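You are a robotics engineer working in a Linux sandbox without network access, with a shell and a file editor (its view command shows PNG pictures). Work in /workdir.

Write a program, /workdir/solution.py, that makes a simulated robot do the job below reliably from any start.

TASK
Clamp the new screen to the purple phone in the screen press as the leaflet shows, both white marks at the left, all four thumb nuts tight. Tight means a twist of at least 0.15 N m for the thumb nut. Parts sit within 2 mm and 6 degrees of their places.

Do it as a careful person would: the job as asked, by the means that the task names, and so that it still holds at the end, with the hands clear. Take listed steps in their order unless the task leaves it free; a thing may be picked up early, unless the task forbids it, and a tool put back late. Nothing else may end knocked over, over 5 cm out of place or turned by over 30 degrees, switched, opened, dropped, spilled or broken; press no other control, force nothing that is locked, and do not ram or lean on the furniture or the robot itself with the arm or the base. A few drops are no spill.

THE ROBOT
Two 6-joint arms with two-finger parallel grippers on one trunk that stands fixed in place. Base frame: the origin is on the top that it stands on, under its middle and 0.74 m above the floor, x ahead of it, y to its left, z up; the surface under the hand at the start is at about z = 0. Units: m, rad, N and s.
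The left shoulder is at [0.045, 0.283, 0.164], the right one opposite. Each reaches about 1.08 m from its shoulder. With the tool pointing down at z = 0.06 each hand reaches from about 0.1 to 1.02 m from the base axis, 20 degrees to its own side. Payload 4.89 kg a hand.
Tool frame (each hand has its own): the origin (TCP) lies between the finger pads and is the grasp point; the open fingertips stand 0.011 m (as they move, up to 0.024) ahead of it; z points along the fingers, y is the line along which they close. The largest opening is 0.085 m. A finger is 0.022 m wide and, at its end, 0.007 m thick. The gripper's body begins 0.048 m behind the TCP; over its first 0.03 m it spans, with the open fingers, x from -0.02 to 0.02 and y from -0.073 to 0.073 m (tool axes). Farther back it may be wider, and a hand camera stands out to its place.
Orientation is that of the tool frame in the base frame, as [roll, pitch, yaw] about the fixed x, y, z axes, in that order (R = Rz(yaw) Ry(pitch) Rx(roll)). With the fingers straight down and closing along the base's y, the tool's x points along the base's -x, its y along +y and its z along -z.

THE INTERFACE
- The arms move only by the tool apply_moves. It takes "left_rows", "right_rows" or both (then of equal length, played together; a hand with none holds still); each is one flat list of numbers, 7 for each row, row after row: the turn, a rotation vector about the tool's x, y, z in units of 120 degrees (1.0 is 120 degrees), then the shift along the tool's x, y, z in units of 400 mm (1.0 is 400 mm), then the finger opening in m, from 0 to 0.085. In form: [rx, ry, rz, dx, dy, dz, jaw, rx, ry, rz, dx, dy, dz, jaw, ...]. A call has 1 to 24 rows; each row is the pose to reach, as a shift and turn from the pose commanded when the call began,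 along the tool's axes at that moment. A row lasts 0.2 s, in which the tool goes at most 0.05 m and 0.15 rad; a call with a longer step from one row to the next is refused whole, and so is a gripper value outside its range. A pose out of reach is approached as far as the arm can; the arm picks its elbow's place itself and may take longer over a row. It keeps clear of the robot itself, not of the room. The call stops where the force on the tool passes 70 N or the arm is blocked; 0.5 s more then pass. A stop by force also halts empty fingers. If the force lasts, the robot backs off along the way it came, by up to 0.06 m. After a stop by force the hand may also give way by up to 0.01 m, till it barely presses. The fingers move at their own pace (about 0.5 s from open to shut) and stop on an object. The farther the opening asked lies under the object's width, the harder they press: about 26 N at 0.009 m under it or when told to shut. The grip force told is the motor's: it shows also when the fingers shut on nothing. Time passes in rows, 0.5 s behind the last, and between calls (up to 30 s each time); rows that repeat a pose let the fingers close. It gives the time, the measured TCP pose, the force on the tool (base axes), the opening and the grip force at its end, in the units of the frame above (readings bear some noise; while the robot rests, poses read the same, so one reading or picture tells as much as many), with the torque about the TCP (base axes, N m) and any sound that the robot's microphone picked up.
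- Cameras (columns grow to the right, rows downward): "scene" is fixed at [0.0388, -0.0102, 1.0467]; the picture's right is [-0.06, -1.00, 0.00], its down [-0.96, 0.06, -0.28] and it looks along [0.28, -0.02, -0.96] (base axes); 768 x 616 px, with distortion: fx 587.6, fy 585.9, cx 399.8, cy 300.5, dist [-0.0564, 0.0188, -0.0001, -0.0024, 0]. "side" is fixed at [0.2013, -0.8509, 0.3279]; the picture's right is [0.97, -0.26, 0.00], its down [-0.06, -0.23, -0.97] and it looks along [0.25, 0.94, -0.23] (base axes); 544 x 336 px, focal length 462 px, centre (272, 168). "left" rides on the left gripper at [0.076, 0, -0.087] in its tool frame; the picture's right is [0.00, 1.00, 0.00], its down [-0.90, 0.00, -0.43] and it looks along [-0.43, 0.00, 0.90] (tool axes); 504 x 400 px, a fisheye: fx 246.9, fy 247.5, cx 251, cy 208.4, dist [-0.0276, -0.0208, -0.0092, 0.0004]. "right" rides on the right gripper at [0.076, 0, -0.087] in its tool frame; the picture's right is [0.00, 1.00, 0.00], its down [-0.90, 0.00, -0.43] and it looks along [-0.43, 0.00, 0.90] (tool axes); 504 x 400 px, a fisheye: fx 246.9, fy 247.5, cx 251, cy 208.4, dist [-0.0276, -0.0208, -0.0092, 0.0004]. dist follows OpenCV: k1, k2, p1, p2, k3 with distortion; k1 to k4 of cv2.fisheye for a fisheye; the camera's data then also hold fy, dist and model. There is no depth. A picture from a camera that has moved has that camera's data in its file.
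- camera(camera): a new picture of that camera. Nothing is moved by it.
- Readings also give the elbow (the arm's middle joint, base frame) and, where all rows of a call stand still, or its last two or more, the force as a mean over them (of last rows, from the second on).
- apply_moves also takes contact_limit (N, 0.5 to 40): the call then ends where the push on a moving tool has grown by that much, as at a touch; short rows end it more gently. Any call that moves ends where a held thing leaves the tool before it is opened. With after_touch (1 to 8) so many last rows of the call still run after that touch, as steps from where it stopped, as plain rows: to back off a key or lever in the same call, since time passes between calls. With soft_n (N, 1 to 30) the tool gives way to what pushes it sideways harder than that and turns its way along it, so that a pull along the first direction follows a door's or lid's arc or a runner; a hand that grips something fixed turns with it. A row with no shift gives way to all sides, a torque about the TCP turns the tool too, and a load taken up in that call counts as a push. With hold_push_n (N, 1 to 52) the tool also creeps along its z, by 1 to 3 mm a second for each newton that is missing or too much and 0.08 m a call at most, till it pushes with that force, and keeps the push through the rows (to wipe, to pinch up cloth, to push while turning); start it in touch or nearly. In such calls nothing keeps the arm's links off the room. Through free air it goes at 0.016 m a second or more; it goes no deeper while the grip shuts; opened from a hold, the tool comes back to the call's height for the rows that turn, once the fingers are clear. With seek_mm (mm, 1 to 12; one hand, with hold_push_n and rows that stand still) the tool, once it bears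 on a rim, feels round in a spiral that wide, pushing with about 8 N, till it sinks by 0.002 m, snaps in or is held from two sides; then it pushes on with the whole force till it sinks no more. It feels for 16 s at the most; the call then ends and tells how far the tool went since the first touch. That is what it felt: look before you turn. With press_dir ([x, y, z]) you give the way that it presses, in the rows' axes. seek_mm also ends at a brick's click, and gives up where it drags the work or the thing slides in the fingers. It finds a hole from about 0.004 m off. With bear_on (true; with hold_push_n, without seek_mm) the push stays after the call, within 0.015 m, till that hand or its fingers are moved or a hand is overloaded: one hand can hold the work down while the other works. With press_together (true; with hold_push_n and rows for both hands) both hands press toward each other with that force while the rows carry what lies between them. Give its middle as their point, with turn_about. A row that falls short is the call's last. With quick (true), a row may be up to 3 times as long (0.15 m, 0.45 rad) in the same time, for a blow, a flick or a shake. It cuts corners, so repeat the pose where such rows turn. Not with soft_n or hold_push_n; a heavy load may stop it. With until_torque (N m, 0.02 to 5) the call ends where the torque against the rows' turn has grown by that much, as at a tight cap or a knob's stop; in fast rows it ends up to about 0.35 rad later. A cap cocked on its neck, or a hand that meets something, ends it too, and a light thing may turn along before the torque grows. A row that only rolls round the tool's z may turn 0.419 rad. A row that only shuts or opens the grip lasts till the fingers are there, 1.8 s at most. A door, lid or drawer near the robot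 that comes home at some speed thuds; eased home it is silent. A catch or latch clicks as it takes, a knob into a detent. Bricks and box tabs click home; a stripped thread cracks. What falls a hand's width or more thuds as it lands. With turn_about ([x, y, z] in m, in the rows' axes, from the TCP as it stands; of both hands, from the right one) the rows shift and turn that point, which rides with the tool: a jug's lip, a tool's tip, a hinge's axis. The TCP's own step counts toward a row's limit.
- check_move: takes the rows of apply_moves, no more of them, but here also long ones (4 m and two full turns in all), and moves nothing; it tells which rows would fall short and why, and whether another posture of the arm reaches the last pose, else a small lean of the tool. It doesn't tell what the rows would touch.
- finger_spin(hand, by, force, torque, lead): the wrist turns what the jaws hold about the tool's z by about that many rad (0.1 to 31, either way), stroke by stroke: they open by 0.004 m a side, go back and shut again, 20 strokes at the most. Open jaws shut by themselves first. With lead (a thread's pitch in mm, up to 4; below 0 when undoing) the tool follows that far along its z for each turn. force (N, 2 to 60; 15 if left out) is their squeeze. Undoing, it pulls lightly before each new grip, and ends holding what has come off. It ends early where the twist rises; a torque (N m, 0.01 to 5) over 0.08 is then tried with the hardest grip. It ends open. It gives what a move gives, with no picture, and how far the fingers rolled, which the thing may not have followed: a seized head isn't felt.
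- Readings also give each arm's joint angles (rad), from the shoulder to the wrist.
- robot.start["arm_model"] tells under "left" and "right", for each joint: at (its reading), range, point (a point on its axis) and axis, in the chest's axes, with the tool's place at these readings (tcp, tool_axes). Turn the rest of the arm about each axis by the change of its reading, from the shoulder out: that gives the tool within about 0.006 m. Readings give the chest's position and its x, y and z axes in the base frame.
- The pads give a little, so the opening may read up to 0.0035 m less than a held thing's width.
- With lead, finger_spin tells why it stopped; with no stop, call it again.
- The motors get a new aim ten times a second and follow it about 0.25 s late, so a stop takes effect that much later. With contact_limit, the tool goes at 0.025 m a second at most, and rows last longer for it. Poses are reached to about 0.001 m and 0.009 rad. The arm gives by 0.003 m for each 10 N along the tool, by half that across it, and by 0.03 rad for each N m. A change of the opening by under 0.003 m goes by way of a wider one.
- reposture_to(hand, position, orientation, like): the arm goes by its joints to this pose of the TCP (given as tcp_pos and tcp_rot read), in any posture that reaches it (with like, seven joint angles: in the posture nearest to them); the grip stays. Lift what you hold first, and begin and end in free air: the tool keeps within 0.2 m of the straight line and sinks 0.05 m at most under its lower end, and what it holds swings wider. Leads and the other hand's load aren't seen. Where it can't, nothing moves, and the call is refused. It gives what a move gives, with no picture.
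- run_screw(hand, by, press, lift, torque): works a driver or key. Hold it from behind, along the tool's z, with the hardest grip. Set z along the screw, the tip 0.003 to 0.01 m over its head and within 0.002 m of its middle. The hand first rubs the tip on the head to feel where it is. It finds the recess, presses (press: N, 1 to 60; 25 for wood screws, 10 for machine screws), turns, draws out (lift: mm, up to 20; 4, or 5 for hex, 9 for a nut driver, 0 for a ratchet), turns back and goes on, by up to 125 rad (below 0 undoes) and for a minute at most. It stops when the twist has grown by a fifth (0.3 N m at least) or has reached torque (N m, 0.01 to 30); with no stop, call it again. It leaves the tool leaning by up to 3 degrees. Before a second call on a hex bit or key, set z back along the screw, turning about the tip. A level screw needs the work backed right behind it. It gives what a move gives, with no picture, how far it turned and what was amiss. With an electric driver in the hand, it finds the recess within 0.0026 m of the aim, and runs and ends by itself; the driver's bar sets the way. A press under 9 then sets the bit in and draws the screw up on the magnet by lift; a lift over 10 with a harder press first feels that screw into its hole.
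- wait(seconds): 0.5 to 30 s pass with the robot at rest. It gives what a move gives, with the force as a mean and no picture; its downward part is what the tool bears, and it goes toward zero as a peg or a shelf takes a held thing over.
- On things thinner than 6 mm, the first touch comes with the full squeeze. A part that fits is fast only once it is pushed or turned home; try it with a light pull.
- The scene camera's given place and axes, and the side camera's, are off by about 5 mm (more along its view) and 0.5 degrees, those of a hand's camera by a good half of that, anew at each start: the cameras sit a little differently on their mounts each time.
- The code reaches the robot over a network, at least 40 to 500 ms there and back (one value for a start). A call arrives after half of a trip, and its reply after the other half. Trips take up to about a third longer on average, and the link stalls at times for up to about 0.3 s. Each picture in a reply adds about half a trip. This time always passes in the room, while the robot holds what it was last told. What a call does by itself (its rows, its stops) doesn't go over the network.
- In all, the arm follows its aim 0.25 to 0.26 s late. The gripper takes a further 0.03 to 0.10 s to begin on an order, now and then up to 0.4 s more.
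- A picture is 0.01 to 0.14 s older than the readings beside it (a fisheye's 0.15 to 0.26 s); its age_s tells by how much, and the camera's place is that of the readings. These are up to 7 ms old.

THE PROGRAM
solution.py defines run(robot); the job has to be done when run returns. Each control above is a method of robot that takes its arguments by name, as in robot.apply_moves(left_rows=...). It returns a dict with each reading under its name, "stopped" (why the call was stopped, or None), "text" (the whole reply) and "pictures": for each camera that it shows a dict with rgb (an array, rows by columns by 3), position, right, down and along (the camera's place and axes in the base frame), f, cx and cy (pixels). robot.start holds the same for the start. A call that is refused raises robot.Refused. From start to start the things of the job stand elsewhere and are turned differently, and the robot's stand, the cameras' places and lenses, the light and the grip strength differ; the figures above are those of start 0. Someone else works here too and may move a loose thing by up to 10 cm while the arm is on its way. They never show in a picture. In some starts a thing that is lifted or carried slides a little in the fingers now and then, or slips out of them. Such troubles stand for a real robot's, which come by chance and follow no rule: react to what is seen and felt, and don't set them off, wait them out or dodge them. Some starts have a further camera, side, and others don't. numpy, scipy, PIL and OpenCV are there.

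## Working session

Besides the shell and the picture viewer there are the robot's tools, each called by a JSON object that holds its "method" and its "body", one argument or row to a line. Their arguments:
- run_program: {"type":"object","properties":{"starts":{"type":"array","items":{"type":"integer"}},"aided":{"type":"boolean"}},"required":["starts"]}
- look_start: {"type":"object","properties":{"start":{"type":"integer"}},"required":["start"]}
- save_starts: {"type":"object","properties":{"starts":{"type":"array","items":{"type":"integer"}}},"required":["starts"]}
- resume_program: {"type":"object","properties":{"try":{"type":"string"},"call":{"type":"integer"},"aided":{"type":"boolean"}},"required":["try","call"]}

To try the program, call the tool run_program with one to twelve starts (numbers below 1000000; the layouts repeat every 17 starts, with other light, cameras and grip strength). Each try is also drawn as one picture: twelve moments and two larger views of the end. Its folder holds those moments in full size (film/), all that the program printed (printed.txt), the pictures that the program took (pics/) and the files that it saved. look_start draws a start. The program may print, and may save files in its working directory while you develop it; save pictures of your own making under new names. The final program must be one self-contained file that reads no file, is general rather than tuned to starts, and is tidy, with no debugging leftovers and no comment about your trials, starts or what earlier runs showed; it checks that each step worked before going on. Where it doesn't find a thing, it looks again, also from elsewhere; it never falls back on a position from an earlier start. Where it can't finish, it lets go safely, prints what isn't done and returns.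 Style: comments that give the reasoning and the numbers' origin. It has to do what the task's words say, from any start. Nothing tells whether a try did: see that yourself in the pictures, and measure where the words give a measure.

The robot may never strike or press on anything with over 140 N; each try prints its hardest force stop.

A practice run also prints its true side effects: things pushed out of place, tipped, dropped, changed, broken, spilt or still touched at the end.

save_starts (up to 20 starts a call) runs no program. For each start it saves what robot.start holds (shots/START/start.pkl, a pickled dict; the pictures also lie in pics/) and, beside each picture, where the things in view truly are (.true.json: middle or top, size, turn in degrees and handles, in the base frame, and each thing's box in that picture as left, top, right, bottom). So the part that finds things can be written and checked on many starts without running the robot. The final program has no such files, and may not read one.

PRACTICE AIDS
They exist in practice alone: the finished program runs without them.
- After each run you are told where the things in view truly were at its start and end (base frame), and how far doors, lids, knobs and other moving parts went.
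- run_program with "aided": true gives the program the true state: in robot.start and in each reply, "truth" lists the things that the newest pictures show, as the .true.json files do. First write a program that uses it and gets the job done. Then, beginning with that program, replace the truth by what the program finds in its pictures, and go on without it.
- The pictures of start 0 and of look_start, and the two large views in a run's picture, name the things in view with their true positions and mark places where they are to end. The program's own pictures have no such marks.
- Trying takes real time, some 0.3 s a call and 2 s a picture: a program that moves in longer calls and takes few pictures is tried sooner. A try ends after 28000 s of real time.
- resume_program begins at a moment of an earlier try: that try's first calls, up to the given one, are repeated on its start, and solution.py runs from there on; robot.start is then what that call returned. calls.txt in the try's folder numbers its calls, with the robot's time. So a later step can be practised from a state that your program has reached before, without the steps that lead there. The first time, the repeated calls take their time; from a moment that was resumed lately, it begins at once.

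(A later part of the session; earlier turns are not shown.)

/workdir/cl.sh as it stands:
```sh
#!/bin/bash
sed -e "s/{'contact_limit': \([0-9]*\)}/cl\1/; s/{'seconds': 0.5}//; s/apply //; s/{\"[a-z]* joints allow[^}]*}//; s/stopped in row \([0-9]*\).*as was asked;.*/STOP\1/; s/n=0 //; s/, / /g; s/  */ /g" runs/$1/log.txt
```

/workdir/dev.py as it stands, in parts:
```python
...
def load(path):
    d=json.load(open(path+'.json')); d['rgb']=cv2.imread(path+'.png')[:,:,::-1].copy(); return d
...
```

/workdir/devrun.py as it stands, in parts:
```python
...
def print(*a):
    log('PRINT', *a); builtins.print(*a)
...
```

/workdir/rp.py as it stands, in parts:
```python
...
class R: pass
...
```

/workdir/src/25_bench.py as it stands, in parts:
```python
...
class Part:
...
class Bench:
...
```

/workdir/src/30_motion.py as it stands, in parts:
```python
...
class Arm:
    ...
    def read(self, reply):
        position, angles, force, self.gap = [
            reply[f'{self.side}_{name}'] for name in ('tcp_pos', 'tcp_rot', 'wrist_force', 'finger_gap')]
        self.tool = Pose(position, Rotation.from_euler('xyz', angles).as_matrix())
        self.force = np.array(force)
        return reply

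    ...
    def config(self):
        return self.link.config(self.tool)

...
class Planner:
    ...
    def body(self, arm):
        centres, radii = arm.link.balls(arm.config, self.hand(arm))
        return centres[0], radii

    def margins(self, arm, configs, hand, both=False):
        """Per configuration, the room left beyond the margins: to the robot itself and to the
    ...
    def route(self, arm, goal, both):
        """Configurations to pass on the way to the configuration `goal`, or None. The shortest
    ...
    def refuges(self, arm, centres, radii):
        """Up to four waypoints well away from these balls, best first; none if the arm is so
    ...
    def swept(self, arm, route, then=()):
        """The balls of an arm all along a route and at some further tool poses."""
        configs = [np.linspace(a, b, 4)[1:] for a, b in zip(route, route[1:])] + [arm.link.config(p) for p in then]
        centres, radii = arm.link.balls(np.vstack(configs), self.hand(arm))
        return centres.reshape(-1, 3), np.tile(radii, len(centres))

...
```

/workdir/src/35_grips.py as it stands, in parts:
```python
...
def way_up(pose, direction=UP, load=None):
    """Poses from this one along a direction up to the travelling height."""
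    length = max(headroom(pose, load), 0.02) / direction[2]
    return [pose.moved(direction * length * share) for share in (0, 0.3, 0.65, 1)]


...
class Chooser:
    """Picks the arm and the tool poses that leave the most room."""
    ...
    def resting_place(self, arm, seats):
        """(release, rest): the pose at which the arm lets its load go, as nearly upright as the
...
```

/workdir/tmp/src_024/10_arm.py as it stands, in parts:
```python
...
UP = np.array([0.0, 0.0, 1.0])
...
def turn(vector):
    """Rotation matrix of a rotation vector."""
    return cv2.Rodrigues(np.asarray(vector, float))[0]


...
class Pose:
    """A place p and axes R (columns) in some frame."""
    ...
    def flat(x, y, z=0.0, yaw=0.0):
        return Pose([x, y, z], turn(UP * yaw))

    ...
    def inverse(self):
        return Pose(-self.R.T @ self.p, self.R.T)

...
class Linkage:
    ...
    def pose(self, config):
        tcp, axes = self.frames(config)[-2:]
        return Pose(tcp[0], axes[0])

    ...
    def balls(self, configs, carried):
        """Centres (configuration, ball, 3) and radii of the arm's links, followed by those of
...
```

```bash
cd /workdir; ./cl.sh 025_start26 | grep -v "wait\|camera\|measure\| pin \|^#" | awk '/INJECT nut/{n++} n>=2' | cut -c1-220 | head -24; echo ....; ./cl.sh 025_start70 | grep -v "wait\|camera\|measure\| pin "| awk '/fit screen/{f=1} /fit pad/{f=0} f' | cut -c1-220 | head -90
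```

```text
INJECT nut 0.055
PRINT Trouble: the nut slipped out of the fingers
== recover 
== fit nut
 seated (0.0s) nut [0.1 -0.2 3.3] share 0.09 multi
 seated (0.0s) nut [0.5 0.1 0.4] share 0.13 multi
 seated (0.0s) nut [0.4 -0.6 3.1] share 0.11 multi
 seated (0.0s) nut [-0.3 -0.3 -1.1] share 0.10 multi
 search nut [371. 61.] [329 170 15]0.52 [304 161 32]0.52 [361 26 26]0.52 [281 163 6]0.49 [270 153 17]0.48 [471 -58 11]0.48
 examine (3.1s) nut none
 search nut [471. -58.] [471 -58 6]0.84 [343 22 20]0.79 [495 -205 7]0.66 [371 41 32]0.47
 examine (2.6s) nut [471.4 -58.2 -0.1] 28.4 tilt 0.0 askew False | true [-0.4 0.2 0.1] yaw -177.0 tilt 0
 picking (0.4s) nut 0.07 left lean -0.00 roll -0.00 open 0.039 at [-0. 0. 20.] direct True
 lower (0.0s) 5.2 miss [0.3 -0.5 5.2]
 TEXT fingers rolled: 19.024 | strokes: 7
 TEXT fingers rolled: 6.737 | strokes: 4
 spin (0.1s) (25.761059759436304 0.07) -> 25.76 False
 seated (0.0s) nut [0.6 0.2 1.7] share 0.92
== fit nut
 search nut [ 495. -205.] [496 -205 11]0.90 [539 -258 7]0.84 [626 -293 47]0.28 [623 -50 40]0.28 [649 -137 34]0.28 [601 -71 42]0.28
 examine (4.0s) nut [495.8 -204.4 0.0] 86.9 tilt 0.0 askew False | true [0.2 0.4 -0.0] yaw -135.0 tilt 0
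 picking (0.7s) nut 0.14 right lean 0.00 roll 0.00 open 0.039 at [-0. -0. 20.] direct True
 lower (0.0s) 5.5 miss [-0.2 -0.0 5.5]
INJECT no spin
....
== fit screen
 picking (0.1s) screen 0.33 right lean 0.00 roll -0.00 open 0.070 at [ 0. 0. 16.8] direct True
#67 t=144.5 r n=22 p=[375.3 189.1 112.1] r=[3.142 -0.007 -1.569] F=[-0.4 0.6 -0.6] T=[0.03 -0.01 -0.05] gap=0.0706 0.0 
 notice (1.3s) screen[381 189]0.84
 picking (0.1s) screen 0.30 right lean 0.00 roll 0.00 open 0.070 at [-0. 0. 16.8] direct True
#70 t=148.1 r n=1 p=[382.5 186.0 115.1] r=[3.14 0.007 -1.562] F=[0.2 0.5 -0.3] T=[0.03 0.0 0.0] gap=0.0706 0.0 
#71 t=151.8 r n=16 cl6 p=[381.4 184.8 36.9] r=[3.14 -0.003 -1.564] F=[0.0 0.3 1.2] T=[-0.03 -0.02 -0.03] gap=0.0706 0.1 
#72 t=152.8 r n=2 cl6 p=[382.9 184.8 29.5] r=[3.14 -0.005 -1.564] F=[0.7 -0.1 -0.1] T=[-0.02 -0.03 0.01] gap=0.0706 0.0 
#73 t=153.6 r n=1 p=[381.7 185.5 29.6] r=[3.14 -0.003 -1.564] F=[0.0 1.2 0.2] T=[-0.02 -0.02 0.05] gap=0.0706 0.2 
#74 t=155.3 r n=2 p=[382.0 185.3 29.6] r=[3.14 -0.003 -1.562] F=[0.1 0.2 0.8] T=[0.03 0.01 -0.04] gap=0.0559 22.8 
#77 t=157.8 r n=3 p=[382.4 185.1 42.3] r=[3.14 -0.003 -1.562] F=[-0.5 0.4 -0.6] T=[0.01 0.01 0.0] gap=0.0559 22.2 
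PRINT Trouble: the screen slipped out of the fingers
== recover 
== fit screen
== recover 
== fit screen
 notice (3.9s) nut[509 -268]0.91 nut[527 -388]0.90 nut[501 -198]0.82 bar[196 19]0.55 buffer[494 -153]0.99 buffer[514 99]0.98 nut[491 -83]0.75 buffer[216 178]1.00 plate[373 -278]0.67 screen[385 186]0.62 pad[281 -282]0.83 
#82 t=170.1 r n=10 p=[595.4 -82.1 261.6] r=[3.136 0.002 -2.098] F=[0.5 -0.2 0.0] T=[-0.02 0.02 0.02] gap=0.0 18.6 
#83 t=172.5 l n=9 p=[385.6 186.8 119.6] r=[-3.138 -0.003 1.573] F=[0.5 0.3 1.5] T=[-0.01 0.0 -0.03] gap=0.0852 0.1 
#86 t=177.0 l n=13 p=[384.3 185.0 119.9] r=[3.14 0.0 -0.002] F=[0.4 0.3 -0.2] T=[0.02 -0.01 0.02] gap=0.0852 0.1 
#89 t=183.3 l n=22 p=[385.2 185.5 120.1] r=[-3.141 0.003 2.766] F=[0.2 0.0 0.3] T=[0.04 0.0 -0.03] gap=0.0852 0.1 
#90 t=184.5 l n=3 p=[385.2 185.4 120.0] r=[3.142 0.004 3.138] F=[-1.3 0.1 -0.6] T=[-0.01 0.0 0.01] gap=0.0852 0.0 
 search screen [385. 186.] [393 186 11]0.62 [313 24 25]0.38 [357 30 12]0.33 [516 69 71]0.28 [562 109 76]0.28 [559 64 22]0.28
 examine (4.3s) screen [392.5 185.1 12.1] -94.0 tilt 0.0 askew False | true [-0.5 -0.1 -0.1] yaw -94.0 tilt 0
 picking (0.1s) screen 0.15 left lean 0.00 roll 0.00 open 0.070 at [ 0. 0. 16.8] direct True
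#93 t=192.7 l n=13 p=[392.0 185.1 115.6] r=[3.142 -0.005 1.503] F=[0.1 0.3 0.8] T=[0.03 -0.01 0.01] gap=0.0704 0.0 
#94 t=196.5 l n=16 cl6 p=[392.5 185.2 35.8] r=[-3.136 0.002 1.502] F=[-0.6 1.0 0.2] T=[-0.02 -0.02 0.01] gap=0.0704 0.0 
#95 t=197.4 l n=2 cl6 p=[391.9 184.5 29.0] r=[3.14 0.0 1.503] F=[-0.1 -0.2 -0.5] T=[0.0 0.0 0.04] gap=0.0704 0.0 
#96 t=198.2 l n=1 p=[392.8 185.2 30.4] r=[3.14 0.0 1.503] F=[-0.6 -0.1 -0.5] T=[-0.05 0.02 0.0] gap=0.0704 0.0 
#97 t=199.4 l n=2 p=[393.3 185.1 31.5] r=[-3.135 0.0 1.503] F=[-1.0 -0.4 5.0] T=[0.06 0.18 0.03] gap=0.0559 22.7 
#100 t=201.9 l n=3 p=[394.1 184.6 42.9] r=[-3.138 0.002 1.503] F=[0.5 -1.0 -0.6] T=[0.01 0.0 0.0] gap=0.0559 22.8 
#101 t=203.2 l n=4 p=[391.1 185.9 115.1] r=[-3.138 0.002 1.503] F=[0.0 0.3 -0.5] T=[0.02 -0.01 0.02] gap=0.0559 22.6 
#102 t=206.1 l n=7 p=[366.9 -37.2 113.3] r=[3.138 0.002 1.918] F=[-0.5 0.9 -0.2] T=[0.0 0.0 -0.01] gap=0.0559 23.0 
#103 t=208.2 l n=3 cl6 p=[366.6 -35.2 92.5] r=[-3.14 -0.005 1.927] F=[0.9 0.2 -0.2] T=[-0.02 -0.02 0.03] gap=0.0559 22.9 
#106 t=211.5 l n=4 cl6 p=[365.5 -36.6 58.7] r=[3.138 0.002 1.918] F=[0.6 0.3 -0.8] T=[-0.01 0.01 0.02] gap=0.0559 22.7 
#109 t=213.6 l n=1 cl6 p=[365.6 -34.6 54.0] r=[3.138 0.0 1.91] F=[-0.2 0.2 0.5] T=[-0.04 0.02 0.01] gap=0.0559 22.9 
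#110 t=214.4 l n=1 p=[366.5 -36.7 53.8] r=[3.138 0.0 1.91] F=[0.1 -0.2 0.0] T=[-0.04 0.0 0.02] gap=0.0559 22.6 
#111 t=217.8 l n=15 {'soft_n': 1.5 'contact_limit': 4} p=[366.5 -37.0 42.2] r=[3.138 0.0 1.91] F=[0.3 0.3 0.1] T=[0.03 0.03 0.0] gap=0.0559 22.4 STOP14
 lower (0.0s) 1.8 miss [0.9 -0.0 1.8]
#112 t=218.6 l n=1 cl6 p=[365.8 -36.3 43.3] r=[3.138 0.002 1.91] F=[0.5 0.3 -0.2] T=[-0.01 0.0 -0.02] gap=0.0559 22.9 
#113 t=219.3 l n=1 p=[367.0 -36.0 43.0] r=[3.138 0.0 1.91] F=[-0.5 0.2 -0.1] T=[-0.01 0.0 0.01] gap=0.0559 22.6 
#114 t=220.1 l n=1 p=[367.0 -36.1 43.1] r=[3.138 0.0 1.91] F=[-0.1 1.2 0.3] T=[0.01 0.0 -0.01] gap=0.0559 22.9 
#115 t=220.9 l n=1 p=[365.5 -36.3 42.9] r=[3.138 0.0 1.91] F=[-0.3 -0.2 -0.8] T=[-0.02 0.01 -0.04] gap=0.0559 22.5 
#116 t=221.7 l n=1 p=[365.7 -36.0 42.9] r=[3.138 0.0 1.91] F=[0.2 0.3 0.0] T=[0.02 0.01 -0.04] gap=0.0559 22.5 
#117 t=222.4 l n=1 p=[366.6 -36.5 43.5] r=[3.138 0.0 1.91] F=[0.6 1.2 0.0] T=[-0.01 0.02 0.02] gap=0.0559 22.6 
#118 t=223.2 l n=1 p=[366.9 -35.8 43.3] r=[3.138 0.002 1.91] F=[-0.2 0.7 0.0] T=[0.01 0.01 -0.03] gap=0.0559 22.9 
#119 t=224.0 l n=1 p=[366.8 -36.0 43.2] r=[3.138 0.0 1.91] F=[0.5 -0.8 -0.1] T=[-0.04 0.01 0.01] gap=0.0559 23.0 
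#120 t=224.7 l n=1 p=[365.8 -36.1 43.1] r=[3.138 0.002 1.91] F=[-0.1 0.6 0.2] T=[-0.02 0.0 -0.01] gap=0.0559 23.1 
#121 t=225.5 l n=1 p=[365.8 -36.1 43.0] r=[3.138 0.0 1.91] F=[-0.1 0.4 -0.5] T=[0.02 -0.02 0.03] gap=0.0559 22.8 
#122 t=226.3 l n=1 p=[365.8 -36.1 43.0] r=[3.138 0.0 1.91] F=[-0.4 -0.2 0.0] T=[0.03 0.0 0.02] gap=0.0559 22.4 
#123 t=227.5 l n=2 p=[366.8 -36.5 42.7] r=[3.138 0.0 1.91] F=[0.5 -0.1 0.1] T=[-0.01 0.02 0.0] gap=0.0702 0.0 
#124 t=228.7 l n=3 p=[366.1 -35.1 53.5] r=[3.138 0.0 1.91] F=[0.1 0.2 0.1] T=[0.01 0.0 -0.03] gap=0.0702 0.2 
#125 t=230.0 l n=4 p=[365.8 -37.1 113.8] r=[3.138 0.002 1.91] F=[-0.1 -0.7 -0.4] T=[-0.02 -0.01 0.01] gap=0.0702 0.1 
 seated (0.0s) phone [-0.2 -0.1 -0.0] share 0.15
 seated (0.0s) screen [0.9 -0.2 0.0] share 1.00
#128 t=232.4 l n=1 p=[366.8 -36.5 116.3] r=[-3.135 0.0 1.918] F=[-0.1 0.6 -0.2] T=[0.0 0.02 -0.06] gap=0.0702 0.0 
 seated (0.0s) phone [0.0 -0.2 -0.0] share 0.15
 seated (0.0s) screen [1.1 -0.3 0.0] share 1.00
```

```bash
cd /workdir; ./cl.sh 025_start26 | grep -v "wait\|camera\|measure\|^#" | awk '/INJECT no spin/{n++} n>=1' | cut -c1-220 | head -34; python3 - <<'E'
import pickle,glob,numpy as np
np.set_printoptions(precision=3,suppress=True)
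for d in sorted(glob.glob('runs/02[45]_*/recs.pkl')):
    r=pickle.load(open(d,'rb'))[0]; c,R=r['sheet']; foot=c-R[:,0]*.06-R[:,2]*np.hypot(.15,.27)/2
    P=pickle.load(open(d.replace('recs','pics'),'rb')); L=[t for p in P if p[4] for t in p[4] if t['name']=='leaflet']
    print(d[5:17],'frame',r['frame'][:2],'foot',foot[:2],'mid',(foot+R[:,2]*np.hypot(.15,.27)/2)[:2],round(np.degrees(np.arctan2(-R[0,1],R[1,1]))),'true',L[0]['centre'] if L else None,L[0]['yaw'] if L else '')
E
./cl.sh 025_start22 | awk '/^#203 /{f=1} f' | grep -v "wait\|camera\|measure\| pin " | cut -c1-220 | head -24
```

```text
INJECT no spin
 seated (0.0s) nut [-0.1 0.3 5.3] share 0.95
 seated (0.0s) nut [-0.0 0.4 5.4] share 0.97
 TEXT fingers rolled: 18.151 | strokes: 7
 TEXT fingers rolled: 7.365 | strokes: 4
 spin (0.1s) (np.float64(25.507345746182892) 0.07) -> 25.52 False
 seated (0.0s) nut [0.5 -0.0 1.7] share 0.83
== fit nut
 search nut [ 539. -258.] [539 -259 7]0.90 [677 -258 24]0.28 [551 -106 22]0.28 [640 -167 32]0.28 [663 -144 10]0.28 [563 -159 43]0.28
 pin nut g=0.000 [538.6 -258.3 -0.0] -3.1 tilt 0.0 share 0.99 steady True | true [0.4 0.3 0.0] yaw -28.0 tilt 0
 examine (2.6s) nut [538.6 -258.3 -0.0] -3.1 tilt 0.0 askew False | true [0.4 0.3 0.0] yaw -28.0 tilt 0
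 picking (0.7s) nut 0.28 right lean 0.00 roll -0.00 open 0.039 at [ 0. 0. 20.] direct True
 lower (0.0s) 4.6 miss [-0.3 0.0 4.6]
 TEXT fingers rolled: 18.675 | strokes: 7
 TEXT fingers rolled: 7.086 | strokes: 4
 spin (0.1s) (25.761059759436304 0.07) -> 25.76 False
 seated (0.0s) nut [-0.0 0.2 1.7] share 0.84
== fit nut
 seated (0.1s) nut [0.1 0.1 4.1] share 0.11 multi
 search nut [265. 145.] [267 112 69]0.89 [281 42 65]0.74 [270 139 34]0.65 [329 161 26]0.57 [372 62 63]0.55 [290 30 53]0.53
 pin nut g=0.014 [267.6 111.7 75.4] -35.3 tilt 173.3 share 0.61 steady False | true [-0.8 0.0 -5.4] yaw -10.0 tilt 0
 pin nut g=0.014 [263.0 141.7 26.5] 99.2 tilt 90.0 share 0.37 steady False | true [-3.9 -30.9 36.5] yaw -10.0 tilt 0
 pin nut g=0.014 [295.6 35.9 26.5] -43.5 tilt 90.0 share 0.30 steady False | true [-8.8 11.2 36.5] yaw -115.0 tilt 0
 examine (4.0s) nut none
 notice (0.2s) nut[526 109]0.87 nut[232 91]0.60 nut[252 171]0.53 nut[568 465]0.53
 search nut [526. 109.] [360 29 15]0.69 [533 108 5]0.65 [359 150 38]0.40 [363 72 15]0.40 [380 137 57]0.37 [372 55 56]0.37
 pin nut g=0.000 [536.8 109.0 14.1] 117.3 tilt 180.0 share 0.83 steady True | true [0.2 -0.0 -0.1] yaw 51.0 tilt 180
 examine (2.3s) nut [536.8 109.0 14.1] 117.3 tilt 180.0 askew True | true [0.2 -0.0 -0.1] yaw 51.0 tilt 180
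 rescuing (2.7s) none
 dragging (1.1s) none
PRINT Trouble: no arm can reach the nut
== recover 
== fit nut
 search nut [537. 109.] [534 107 6]0.68 [368 34 27]0.62 [368 151 24]0.40 [390 135 62]0.38 [385 81 30]0.35 [370 73 18]0.35
024_start62/ frame [ 0.331 -0.048] foot [0.514 0.008] mid [0.589 0.011] 2 true [0.611, 0.009, 0.133] -89.0
024_start63/ frame [0.289 0.1  ] foot [0.496 0.1  ] mid [0.571 0.101] 1 true [0.591, 0.1, 0.133] -90.0
024_start67/ frame [0.333 0.149] foot [0.497 0.219] mid [0.572 0.221] 2 true [0.596, 0.224, 0.133] -88.0
025_start17/ frame [0.335 0.06 ] foot [0.519 0.014] mid [0.594 0.012] -1 true [0.618, 0.009, 0.133] -92.0
025_start20/ frame [0.341 0.048] foot [0.544 0.048] mid [0.619 0.047] -1 true [0.641, 0.05, 0.133] -90.0
025_start22/ frame [ 0.329 -0.054] foot [ 0.502 -0.024] mid [ 0.577 -0.025] -1 true [0.603, -0.022, 0.133] -90.0
025_start26/ frame [0.329 0.049] foot [0.543 0.049] mid [0.618 0.047] -1 true [0.646, 0.049, 0.133] -91.0
025_start35/ frame [ 0.285 -0.002] foot [0.479 0.044] mid [0.554 0.043] -1 true [0.58, 0.043, 0.133] -90.0
025_start70/ frame [ 0.331 -0.053] foot [ 0.551 -0.093] mid [ 0.626 -0.093] 0 true [0.652, -0.091, 0.133] -90.0
025_start76/ frame [0.331 0.046] foot [0.538 0.046] mid [0.613 0.046] 0 true [0.641, 0.05, 0.133] -90.0
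025_start84/ frame [0.336 0.152] foot [0.5   0.222] mid [0.575 0.224] 1 true [0.596, 0.224, 0.133] -88.0
#203 t=480.2 r n=2 p=[406.2 118.2 21.8] r=[-3.14 0.803 2.211] F=[-2.4 -0.8 7.6] T=[0.08 -0.1 -0.04] gap=0.0559 30.4 
#204 t=483.3 r n=11 {'soft_n': 3 'contact_limit': 6} p=[406.0 116.7 59.3] r=[-3.131 0.801 2.217] F=[0.2 0.2 0.2] T=[0.03 0.03 -0.04] gap=0.0559 30.7 
#205 t=485.1 r n=4 p=[406.2 116.8 71.0] r=[-3.131 0.801 2.217] F=[-0.2 -0.3 0.0] T=[0.04 0.04 0.01] gap=0.0559 30.9 
#206 t=486.6 r n=3 p=[406.2 117.2 115.9] r=[-3.133 0.801 2.217] F=[-0.1 -0.5 -0.4] T=[0.0 0.03 0.01] gap=0.0559 30.9 
== set_down 
 resting_place (1.9s) [96.2 153.6 63.3] 45.0 tilt 81.5 rest [134.0 191.4 0.0] 45.0 tilt 0.0
#207 t=492.1 l n=5 p=[464.3 129.1 559.8] r=[-3.135 -0.003 1.695] F=[0.2 1.1 0.1] T=[-0.02 -0.01 -0.01] gap=0.0851 0.1 
PRINT Trouble: no clear way for the right arm
== recover 
== set_down 
 resting_place (1.9s) [96.2 153.6 63.3] 45.0 tilt 81.5 rest [134.0 191.4 0.0] 45.0 tilt 0.0
PRINT Trouble: no clear way for the right arm
== recover 
== set_down 
 resting_place (2.1s) [96.2 153.6 63.3] 45.0 tilt 81.5 rest [134.0 191.4 0.0] 45.0 tilt 0.0
PRINT Trouble: no clear way for the right arm
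== recover 
== set_down 
 resting_place (1.6s) [96.2 153.6 63.3] 45.0 tilt 81.5 rest [134.0 191.4 0.0] 45.0 tilt 0.0
PRINT Trouble: no clear way for the right arm
== recover 
== set_down 
 resting_place (1.9s) [96.2 153.6 63.3] 45.0 tilt 81.5 rest [134.0 191.4 0.0] 45.0 tilt 0.0
PRINT Trouble: no clear way for the right arm
```

```bash
cd /workdir; cat > t13.py <<'E'
exec(open('/workdir/rp.py').read())
r=R(); r.start=dict(left_tcp_pos=[.4643,.1291,.5598],left_tcp_rot=[-3.135,-0.003,1.695],left_wrist_force=[0,0,0],left_finger_gap=.085,right_tcp_pos=[.4062,.1172,.1159],right_tcp_rot=[-3.133,.801,2.217],right_wrist_force=[0,0,0],right_finger_gap=.056)
arms=[Arm(r,'left'),Arm(r,'right')]; L,Rr=arms
b=Bench(Pose([.329,-.054,0]),Pose.flat(.502,-.024,0,-.017)); b.press=Pose.flat(.321,-.046,0,np.radians(-100))
pl=Planner(b,arms); ch=Chooser(b,pl)
scr=Pose([.4349,.0784,.0046],turn(UP*np.radians(126.6))@turn([np.pi,0,0])); tool=Pose([.4062,.1182,.0205],Rr.tool.R)
Rr.load=Part('screen',tool.inverse()@scr); Rr.opening=0
b.fitted=[Part('phone',Pose.flat(0,0,.014))]
b.loose=[Part(k,Pose.flat(x,y,0,a)) for k,x,y,a in [('bar',.102,.043,1.0),('bar',.182,-.151,1.5),('buffer',.437,.358,0),('buffer',.465,.213,0),('buffer',.337,.088,0),('nut',.454,-.13,0),('nut',.47,-.174,0),('nut',.482,-.3,0)]]
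rel,rest=ch.resting_place(Rr,[b.press@Pose.flat(0,0,.021)]); print(rel.p,rest.p)
way=way_up(rel@Rr.load.pose.inverse(),UP,Rr.load); goal=Rr.link.config(way[-1]); print(way[-1].p,way[-1].R[:,2],goal,Rr.config,L.config)
hand=pl.hand(Rr); print('slack',pl.margins(Rr,goal,hand,False),pl.margins(Rr,goal,hand,True),pl.margins(Rr,Rr.config,hand,True))
rt=pl.route(Rr,goal,False); print(rt); print(pl.route(Rr,goal,True))
need=pl.swept(Rr,rt,way); print(pl.refuges(L,*need))
c,rad=Rr.link.balls(goal,hand); o,orad=pl.body(L); d=np.linalg.norm(c[0][:,None]-o,axis=-1)-rad[:,None]-orad; i,j=np.unravel_index(d.argmin(),d.shape); print(i,j,d.min(),c[0][i],o[j])
E
python3 t13.py
```

```text
[0.1  0.15 0.06] [0.13 0.19 0.  ]
[0.11 0.17 0.2 ] [-0.57 -0.56 -0.61] [1.14 0.67 0.26 0.89 1.29 0.21] [1.04 0.61 0.16 0.39 2.29 2.11] [ 0.35  0.38  0.64  0.01  1.57 -1.1 ]
slack (array([0.06]), array([0.18])) (array([-0.02]), array([0.18])) (array([0.09]), array([0.04]))
[[1.04 0.61 0.16 0.39 2.29 2.11]
 [1.04 0.61 0.24 0.39 2.29 2.11]
 [1.14 0.67 0.34 0.89 1.29 0.21]
 [1.14 0.67 0.26 0.89 1.29 0.21]]
None
[]
50 8 0.028979481203441036 [0.11 0.24 0.24] [0.02 0.29 0.26]
```

```bash
cd /workdir; for s in 20 26 35; do echo "== $s"; ./cl.sh 025_start$s | awk '/fit screen/{f=1} /fit pad/{f=0} f' | grep -E "picking|rescuing|INJECT|PRINT|lower|screen mark 0.002|centre|hold_push|set_down" | cut -c1-200; done
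```

```text
== 20
 picking (0.1s) screen 0.13 left lean 0.00 roll -0.00 open 0.070 at [ 0. 0. 16.8] direct True
 picking (0.0s) screen 0.12 left lean 0.00 roll -0.00 open 0.070 at [-0. 0. 16.8] direct True
INJECT screen 0.179
PRINT Trouble: the screen slipped out of the fingers
 measure screen mark 0.002 d=[-0.4 0.4 -0.1] [-0.0 -0.0 -0.0] share 0.59 at [365.1 82.6 20.9] -89.6 tilt 0.0 | true [34.9 200.4 -8.9] yaw -96.0 tilt 0
 picking (0.0s) screen 0.12 left lean 0.00 roll -0.00 open 0.070 at [-0. -0. 16.8] direct True
INJECT screen off [ 0.0018 -0.0016 0. ]
 lower (0.0s) 1.2 miss [0.0 -0.2 1.2]
 measure screen mark 0.002 d=[0.6 -0.9 -0.0] [-0.0 -0.0 0.0] share 0.91 at [363.5 82.5 21.0] -89.9 tilt 0.0 | true [-0.5 -0.5 1.0] yaw -90.0 tilt 2
== centre
 measure screen mark 0.002 d=[0.5 -1.2 -0.0] [-0.0 -0.0 0.0] share 1.00 at [363.1 82.1 21.0] -89.9 tilt 0.0 | true [-0.1 -0.1 1.0] yaw -90.0 tilt 2
#167 t=331.0 l n=4 {'hold_push_n': 4} p=[364.1 94.6 46.8] r=[3.134 -0.007 -1.569] F=[-0.2 -1.4 3.9] T=[0.02 0.0 -0.04] gap=0.0 21.7 
 measure screen mark 0.002 d=[0.3 0.4 -0.0] [-0.0 -0.0 -0.0] share 0.91 at [364.9 82.4 21.0] -90.0 tilt 0.0 | true [0.1 0.6 0.0] yaw -90.0 tilt 0
== centred
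== 26
 picking (0.0s) screen 0.12 left lean 0.00 roll -0.00 open 0.070 at [ 0. 0. 16.8] direct True
 picking (0.0s) screen 0.13 left lean -0.00 roll -0.00 open 0.070 at [-0. -0. 16.8] direct True
INJECT screen 0.121
PRINT Trouble: the screen slipped out of the fingers
 measure screen mark 0.002 d=[1.2 0.6 0.0] [0.0 0.0 -0.0] share 0.53 at [320.3 86.5 21.0] -79.1 tilt 0.0 | true [92.7 125.5 -14.0] yaw -110.0 tilt 15
 rescuing (1.3s) screen 2.99 left lean 0.70 roll -0.27 open 0.070 at [-9. 0. 18.3] direct False
PRINT Trouble: the fingers shut to 0.0000 m which is not the width of the screen
 rescuing (1.3s) screen 1.64 left lean -0.00 roll 0.30 open 0.070 at [ 0. 0. 18.3] direct False
PRINT Trouble: the screen slipped out of the fingers
 rescuing (1.4s) screen 1.70 left lean 0.00 roll -0.25 open 0.070 at [-0. -0. 18.3] direct False
== set_down 
 picking (0.0s) screen 0.12 left lean 0.00 roll 0.00 open 0.070 at [ 0. 0. 16.8] direct True
INJECT screen off [ 0.0022 -0.001 0. ]
 lower (0.0s) 8.5 miss [0.7 -0.1 8.5]
 lower (0.0s) 2.3 miss [0.3 0.0 2.3]
 measure screen mark 0.002 d=[2.7 0.1 0.0] [-0.0 0.0 -0.0] share 1.00 at [320.0 84.9 21.0] -79.0 tilt 0.0 | true [-0.0 0.1 1.0] yaw -79.0 tilt 1
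== centre
 measure screen mark 0.002 d=[2.8 0.3 0.0] [0.0 0.0 -0.0] share 1.00 at [320.5 84.9 21.0] -79.1 tilt 0.0 | true [-0.5 0.1 1.0] yaw -79.0 tilt 1
#241 t=446.0 l n=7 {'hold_push_n': 4} p=[318.7 98.2 46.7] r=[3.138 0.0 1.759] F=[-0.2 -2.7 4.5] T=[-0.03 0.0 0.02] gap=0.0002 22.1 
 measure screen mark 0.002 d=[-0.2 0.4 0.0] [-0.0 0.0 -0.0] share 1.00 at [320.0 88.1 21.0] -79.1 tilt 0.0 | true [-0.0 -0.1 0.0] yaw -79.0 tilt 0
== centred
== 35
 picking (0.1s) screen 0.40 left lean 0.00 roll -0.00 open 0.070 at [ 0. 0. 16.8] direct True
 picking (0.1s) screen 0.14 left lean 0.00 roll -0.00 open 0.070 at [ 0. -0. 16.8] direct True
INJECT screen 0.104
PRINT Trouble: the screen slipped out of the fingers
 measure screen mark 0.002 d=[0.1 0.0 0.0] [-0.0 0.0 -0.0] share 0.70 at [333.3 8.0 21.0] -86.9 tilt 0.0 | true [61.7 120.0 -10.0] yaw -84.0 tilt 7
 rescuing (1.6s) screen 0.61 left lean -0.00 roll -0.02 open 0.070 at [14.9 0. 14.6] direct False
== set_down 
 picking (0.1s) screen 0.17 left lean 0.00 roll 0.00 open 0.070 at [-0. 0. 16.8] direct True
INJECT screen off [ 0.0019 -0.0015 0. ]
 lower (0.0s) 2.6 miss [-0.1 0.5 2.6]
 measure screen mark 0.002 d=[1.7 -0.1 0.0] [0.0 0.0 -0.0] share 0.82 at [333.3 6.1 21.0] -87.0 tilt 0.0 | true [-1.3 -0.1 1.0] yaw -87.0 tilt 1
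== centre
 measure screen mark 0.002 d=[1.9 -0.0 0.0] [0.0 0.0 -0.0] share 0.91 at [333.4 6.0 21.0] -87.0 tilt 0.0 | true [-1.4 0.0 1.0] yaw -87.0 tilt 1
#201 t=423.4 l n=6 {'hold_push_n': 4} p=[332.7 20.4 46.7] r=[3.141 0.0 1.623] F=[-1.5 -0.8 5.5] T=[0.01 0.04 -0.04] gap=0.0 11.2 
 measure screen mark 0.002 d=[-0.5 -0.3 -0.0] [0.0 -0.0 0.0] share 0.95 at [332.9 8.4 21.0] -87.0 tilt 0.0 | true [0.1 0.6 0.0] yaw -87.0 tilt 0
== centred
```

```bash
cd /workdir; ./cl.sh 025_start76 | grep -B22 -A12 "PRINT Trouble: the fingers shut" | grep -v "wait\|camera" | cut -c1-200; echo; ./cl.sh 025_start20 | awk '/INJECT pad/{f=1} /fit plate/{f=0} f' | grep -E "examine|picking|rescuing|INJECT|PRINT|lower|set_down|resting" | cut -c1-200
```

```text
#325 t=565.1 l n=2 p=[395.1 28.1 114.3] r=[3.14 0.003 1.579] F=[1.1 0.5 0.8] T=[0.0 -0.04 0.01] gap=0.0315 0.1 
 measure filled press 0.0015 d=[-0.1 0.1 -0.0] [-0.0 0.0 -1.0] share 0.97 at [347.7 63.0 -0.0] -89.6 tilt 0.0 | true [0.3 -1.0 0.0] yaw -89.0 tilt 0
 measure buffer 0.002 d=[-0.4 0.5 -0.0] [0.0 -0.0 0.0] share 0.62 at [394.5 27.7 45.0] -89.6 tilt 0.0 | true [-0.5 -0.7 0.0] yaw 178.0 tilt 0
 seated (0.0s) buffer [-0.4 0.5 -0.0] share 0.62
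== fit nut
 picking (0.7s) nut 0.06 left lean 0.00 roll -0.00 open 0.039 at [ 0. 0. 20.] direct True
#328 t=569.7 r n=6 p=[556.6 -458.3 264.8] r=[3.138 0.0 1.909] F=[-0.1 -1.0 -0.4] T=[0.0 0.0 -0.02] gap=0.032 0.0 
#329 t=571.3 l n=4 p=[450.3 -85.2 117.0] r=[-3.14 -0.004 1.569] F=[-0.9 -0.2 0.1] T=[-0.02 0.02 -0.03] gap=0.0388 0.0 
 notice (0.1s) nut[480 58]0.77 nut[452 -83]0.99 nut[468 -174]0.84
 measure nut 0.01 d=[-0.0 -2.4 0.0] [0.0 0.0 0.0] share 0.95 at [452.3 -85.9 0.0] 0.0 tilt 0.0 | true [-0.3 -0.1 -0.0] yaw 129.0 tilt 0
 picking (0.6s) nut 0.06 left lean 0.00 roll 0.00 open 0.039 at [ 0. 0. 20.] direct True
#332 t=574.9 l n=1 p=[452.7 -85.9 114.4] r=[-3.141 0.002 1.569] F=[0.3 -0.1 0.3] T=[0.01 -0.01 -0.02] gap=0.0388 0.1 
#333 t=578.5 l n=14 cl6 p=[453.7 -87.2 43.9] r=[3.142 -0.009 1.569] F=[-0.1 0.0 0.3] T=[0.01 -0.01 0.02] gap=0.0388 0.1 
#334 t=579.5 l n=1 p=[451.8 -85.5 45.6] r=[3.14 0.002 1.569] F=[-0.1 0.5 0.0] T=[-0.01 0.0 0.0] gap=0.0388 0.0 
#335 t=581.3 l n=5 cl6 p=[451.7 -86.7 27.0] r=[-3.141 0.0 1.578] F=[1.0 0.2 -0.4] T=[-0.02 -0.01 -0.01] gap=0.0388 0.0 
#336 t=582.3 l n=1 p=[452.8 -85.6 26.9] r=[3.141 0.0 1.569] F=[-0.3 0.3 0.3] T=[-0.01 0.01 0.01] gap=0.0388 0.0 
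#337 t=583.7 l n=2 p=[452.8 -85.6 26.9] r=[3.141 0.0 1.569] F=[0.0 -0.3 0.9] T=[-0.02 0.01 -0.01] gap=0.0 32.3 
#338 t=585.1 l n=2 p=[452.8 -85.6 26.8] r=[3.141 0.0 1.569] F=[-1.3 -0.6 0.2] T=[0.02 0.01 0.0] gap=0.0392 0.1 
PRINT Trouble: the fingers shut to 0.0000 m which is not the width of the nut
== recover 
#339 t=586.6 l n=4 p=[452.8 -86.2 38.3] r=[3.141 0.0 1.569] F=[0.9 0.0 0.9] T=[-0.03 0.01 -0.02] gap=0.0392 0.1 
#340 t=588.2 l n=4 p=[453.4 -82.3 115.2] r=[3.141 0.0 1.569] F=[-0.4 -1.1 0.3] T=[-0.01 0.01 -0.01] gap=0.0392 0.0 
== fit nut
#341 t=590.0 l n=1 p=[452.1 -86.2 120.0] r=[3.141 0.0 1.569] F=[0.1 -0.1 0.0] T=[0.04 -0.02 0.01] gap=0.0848 0.0 
#344 t=595.3 l n=13 p=[451.0 -86.3 120.8] r=[3.141 0.002 0.003] F=[0.0 0.5 -0.5] T=[0.01 0.01 -0.01] gap=0.0848 0.0 
#347 t=602.4 l n=22 p=[453.1 -86.8 119.8] r=[-3.138 0.0 2.768] F=[-0.8 -0.2 0.2] T=[-0.03 -0.01 -0.01] gap=0.0848 0.0 
#348 t=603.8 l n=3 p=[452.4 -86.8 119.8] r=[3.14 0.0 3.137] F=[-0.1 1.2 -0.4] T=[0.01 0.01 -0.02] gap=0.0848 0.1 

INJECT pad 0.024
PRINT Trouble: the pad slipped out of the fingers
 examine (4.1s) pad [364.1 55.9 29.0] 88.9 tilt 5.4 askew True | true [-0.1 -0.1 -0.9] yaw -91.0 tilt 5
 rescuing (1.8s) pad 0.46 left lean 0.00 roll -0.01 open 0.073 at [-14.9 0. 10.7] direct False
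== set_down 
 resting_place (0.1s) [388.2 283.2 12.0] 90.0 tilt 0.0 rest [388.2 283.2 12.0] 90.0 tilt 0.0
 examine (3.2s) pad [388.7 283.4 12.2] 90.2 tilt 0.0 askew False | true [0.3 -0.4 -0.2] yaw -90.0 tilt 0
 picking (0.0s) pad 0.12 left lean 0.00 roll -0.00 open 0.073 at [ 0. -0. 17.1] direct True
 lower (0.0s) 0.5 miss [-0.6 -0.1 0.5]
```

```bash
cd /workdir; ./cl.sh 025_start20 | awk '/fit pad/{f=1} /INJECT pad/{f=0} f' | grep -v "wait\|camera\|measure\| pin \|search\|seated" | cut -c1-190 | grep -v "gap=0.085" | head -70
```

```text
== fit pad
 picking (0.1s) pad 0.18 right lean 0.00 roll -0.00 open 0.073 at [ 0. 0. 17.1] direct True
#173 t=338.9 l n=5 p=[258.8 206.0 142.8] r=[-3.135 -0.002 -1.382] F=[0.4 0.3 -0.1] T=[0.01 0.04 0.0] gap=0.0707 0.2 
#174 t=341.4 r n=9 p=[288.0 -180.9 115.0] r=[-3.138 -0.005 -1.571] F=[-0.3 -0.4 0.1] T=[0.02 0.01 0.02] gap=0.0729 0.1 
 notice (1.2s) nut[346 -51]1.00 plate[383 -185]0.74 pad[290 -185]0.99
 picking (0.1s) pad 0.14 right lean -0.00 roll 0.00 open 0.073 at [-0. -0. 17.1] direct True
#177 t=345.2 r n=1 p=[288.5 -185.1 115.0] r=[-3.137 0.002 -1.576] F=[0.5 0.3 0.2] T=[0.02 0.0 -0.02] gap=0.0729 0.0 
#178 t=349.1 r n=16 cl6 p=[287.3 -186.7 39.6] r=[3.14 0.005 -1.576] F=[-0.5 0.4 0.0] T=[0.01 0.03 -0.02] gap=0.0729 0.0 
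#179 t=350.1 r n=1 p=[288.4 -185.0 38.6] r=[3.14 0.005 -1.576] F=[0.8 1.0 -0.5] T=[0.0 0.0 0.02] gap=0.0729 0.1 
#180 t=351.2 r n=2 cl6 p=[288.2 -184.9 32.1] r=[-3.141 -0.009 -1.567] F=[0.3 -0.2 0.0] T=[0.0 0.0 -0.02] gap=0.0729 0.0 
#181 t=353.0 r n=2 p=[288.6 -184.7 33.8] r=[3.133 -0.007 -1.567] F=[0.0 -0.3 7.0] T=[-0.02 0.14 -0.01] gap=0.0583 31.8 
PRINT Trouble: the pad slipped out of the fingers
== recover 
#186 t=358.6 r n=4 p=[287.8 -185.5 114.5] r=[3.137 -0.002 -1.568] F=[0.0 -0.4 -0.3] T=[0.01 -0.01 0.01] gap=0.0 23.1 
== fit pad
 examine (4.0s) pad [266.0 -185.1 11.9] -90.2 tilt 23.7 askew True | true [-0.2 0.1 0.3] yaw -90.0 tilt 23
 rescuing (1.1s) pad 2.42 left lean 0.00 roll 0.41 open 0.073 at [-0. 0. 17.6] direct False
#198 t=385.9 l n=15 p=[219.3 -186.3 116.6] r=[-2.73 0.005 -1.574] F=[-0.1 -0.4 0.6] T=[-0.03 0.0 0.03] gap=0.0733 0.0 
#199 t=389.7 l n=15 cl6 p=[249.7 -184.4 50.5] r=[-2.726 -0.002 -1.576] F=[-0.6 -0.6 -0.4] T=[-0.02 0.03 0.0] gap=0.0733 0.0 
#200 t=391.6 l n=6 cl6 p=[257.8 -184.8 30.7] r=[-2.726 -0.002 -1.576] F=[0.3 1.4 0.8] T=[0.03 0.03 -0.01] gap=0.0733 0.4 
#201 t=393.4 l n=2 p=[257.2 -184.9 32.3] r=[-2.738 -0.002 -1.576] F=[-3.0 -0.6 5.0] T=[0.05 0.17 0.01] gap=0.0577 31.2 
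#202 t=394.5 l n=11 {'soft_n': 3 'contact_limit': 6} p=[255.8 -185.4 37.4] r=[-2.74 -0.006 -1.573] F=[-6.6 3.3 12.7] T=[0.17 0.28 0.12] gap=0.0296 3.7 STOP2
#203 t=396.0 l n=2 p=[257.4 -184.5 33.0] r=[-2.739 -0.002 -1.576] F=[-0.4 0.1 0.7] T=[0.01 0.0 0.0] gap=0.0729 0.0 
#204 t=397.3 l n=3 p=[253.9 -185.1 43.2] r=[-2.739 -0.002 -1.576] F=[0.3 -0.3 0.7] T=[0.03 -0.04 0.01] gap=0.0729 0.1 
#205 t=399.0 l n=5 p=[220.1 -183.5 117.5] r=[-2.737 -0.002 -1.576] F=[0.6 -0.3 -0.9] T=[0.01 0.01 -0.04] gap=0.0729 0.1 
PRINT Trouble: the pad is wedged
== recover 
== fit pad
#206 t=404.3 l n=12 p=[463.1 129.9 141.4] r=[3.138 0.0 -0.714] F=[0.5 0.7 0.2] T=[-0.04 0.01 -0.02] gap=0.0729 0.0 
 examine (5.6s) pad [265.0 -185.9 11.1] 89.7 tilt 22.4 askew True | true [-0.2 -0.1 0.1] yaw -90.0 tilt 23
 rescuing (1.0s) pad 2.38 left lean 0.00 roll -0.39 open 0.073 at [ 0. -0. 17.6] direct False
#218 t=435.4 l n=22 p=[337.5 -99.3 119.9] r=[2.985 0.225 2.794] F=[-0.2 -0.1 -0.2] T=[-0.01 -0.02 0.01] gap=0.0729 0.0 
#219 t=438.1 l n=10 p=[219.8 -185.3 117.1] r=[2.752 -0.005 1.569] F=[-0.4 -0.1 -0.6] T=[-0.03 -0.01 0.02] gap=0.0729 0.0 
#220 t=441.9 l n=15 cl6 p=[250.3 -184.7 48.7] r=[2.747 0.002 1.564] F=[-0.3 -1.2 0.6] T=[-0.02 0.03 0.01] gap=0.0729 0.0 
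#221 t=442.8 l n=1 p=[248.5 -187.1 49.4] r=[2.747 0.002 1.564] F=[0.0 -0.5 0.7] T=[-0.02 0.02 -0.03] gap=0.0729 0.2 
#222 t=445.0 l n=6 cl6 p=[256.7 -186.5 30.1] r=[2.749 0.002 1.564] F=[-0.2 -0.6 1.1] T=[0.0 0.01 0.02] gap=0.0729 0.1 STOP6
#223 t=446.8 l n=2 p=[256.1 -187.4 38.0] r=[2.747 0.005 1.565] F=[-5.8 1.6 16.0] T=[0.22 0.03 0.06] gap=0.0001 22.2 
#224 t=449.1 l n=2 p=[256.1 -187.3 37.8] r=[2.751 0.005 1.564] F=[0.2 -0.3 0.2] T=[-0.02 0.01 -0.01] gap=0.0738 0.1 
PRINT Trouble: the fingers shut to 0.0001 m which is not the width of the pad
== recover 
#225 t=450.6 l n=4 p=[251.7 -186.4 43.1] r=[2.751 0.005 1.564] F=[0.0 -0.2 -0.4] T=[-0.03 0.06 0.0] gap=0.0738 0.1 
#226 t=452.1 l n=4 p=[224.4 -187.7 115.7] r=[2.751 0.007 1.564] F=[0.6 0.4 0.3] T=[0.02 0.0 -0.04] gap=0.0738 0.1 
== fit pad
 examine (3.9s) pad [260.2 -187.9 10.0] 90.4 tilt 20.2 askew True | true [0.5 -0.1 0.1] yaw -90.0 tilt 20
 rescuing (1.3s) pad 2.75 right lean -0.35 roll -0.35 open 0.073 at [ 9. -0. 17.6] direct False
#238 t=479.6 r n=15 p=[220.8 -194.0 113.4] r=[2.773 0.337 1.452] F=[0.3 -0.2 -0.3] T=[0.01 0.0 0.02] gap=0.0732 0.1 
#239 t=483.1 r n=14 cl6 p=[243.8 -188.6 52.5] r=[2.764 0.33 1.45] F=[0.1 0.6 0.5] T=[-0.02 0.01 -0.02] gap=0.0732 0.1 
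#240 t=484.0 r n=1 p=[245.2 -190.9 50.9] r=[2.764 0.328 1.45] F=[0.1 0.1 -0.3] T=[-0.01 0.01 -0.01] gap=0.0732 0.0 
#241 t=486.0 r n=6 cl6 p=[251.6 -189.7 35.2] r=[2.772 0.325 1.458] F=[-0.2 -0.1 0.4] T=[0.02 0.07 -0.02] gap=0.0732 0.5 STOP6
PRINT Trouble: the fingers met something on their way down
== recover 
#242 t=487.3 r n=3 p=[247.6 -190.7 46.7] r=[2.77 0.324 1.457] F=[0.0 -1.0 -0.5] T=[0.0 -0.01 0.02] gap=0.0732 0.0 
#243 t=488.8 r n=4 p=[220.5 -190.5 117.5] r=[2.768 0.323 1.458] F=[0.4 0.3 0.5] T=[-0.01 0.03 0.01] gap=0.0732 0.1 
== fit pad
 examine (7.7s) pad [196.1 -200.3 -0.1] 80.0 tilt 0.0 askew False | true [-0.1 0.3 0.1] yaw -100.0 tilt 0
 picking (0.2s) pad 0.53 left lean 0.00 roll 0.00 open 0.073 at [-0. -0. 17.1] direct True
#264 t=531.8 l n=11 p=[196.0 -197.4 109.7] r=[3.137 -0.004 1.396] F=[-0.5 -0.3 0.2] T=[-0.02 -0.01 -0.03] gap=0.0732 0.0 
#265 t=535.9 l n=17 cl6 p=[196.6 -202.4 32.2] r=[-3.14 0.003 1.395] F=[-0.5 -0.3 -0.2] T=[0.01 -0.01 -0.01] gap=0.0732 0.1 
#266 t=536.8 l n=1 p=[196.6 -200.4 27.2] r=[-3.14 0.005 1.395] F=[0.5 0.0 0.1] T=[0.02 0.03 0.01] gap=0.0732 0.1 
#267 t=538.1 l n=3 cl6 p=[195.1 -199.1 18.1] r=[3.14 -0.006 1.394] F=[-0.3 0.5 0.5] T=[-0.01 0.02 0.03] gap=0.0732 0.0 
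#268 t=539.0 l n=1 p=[195.0 -200.8 18.9] r=[3.14 -0.006 1.394] F=[0.3 -0.1 -0.5] T=[-0.02 -0.01 0.02] gap=0.0732 0.0 
#269 t=540.0 l n=1 p=[196.3 -200.5 19.2] r=[3.14 -0.004 1.394] F=[0.5 -0.1 0.1] T=[0.0 0.0 0.02] gap=0.0732 0.0 
#270 t=541.3 l n=2 p=[196.1 -200.4 19.5] r=[3.141 -0.004 1.393] F=[1.0 -1.0 0.1] T=[0.0 0.01 0.03] gap=0.0595 31.9 
#273 t=544.5 l n=4 p=[196.3 -200.6 30.3] r=[3.141 -0.004 1.393] F=[0.6 -0.1 -0.5] T=[0.01 0.04 -0.01] gap=0.0595 31.5 
#274 t=546.2 l n=5 p=[195.8 -200.2 117.7] r=[-3.136 -0.005 1.392] F=[1.2 -0.2 -0.9] T=[-0.04 0.01 0.02] gap=0.0595 31.7 
#275 t=549.5 l n=12 p=[366.3 80.0 112.7] r=[3.138 0.0 1.571] F=[-0.7 0.6 0.7] T=[0.01 -0.03 0.02] gap=0.0832 0.0 
== fit pad
 examine (4.1s) pad [364.1 55.9 29.0] 88.9 tilt 5.4 askew True | true [-0.1 -0.1 -0.9] yaw -91.0 tilt 5
 rescuing (1.8s) pad 0.46 left lean 0.00 roll -0.01 open 0.073 at [-14.9 0. 10.7] direct False
#287 t=575.5 l n=12 p=[363.8 71.5 115.7] r=[3.124 0.002 1.557] F=[0.4 -0.1 0.4] T=[0.0 0.02 -0.02] gap=0.0727 0.2 
```

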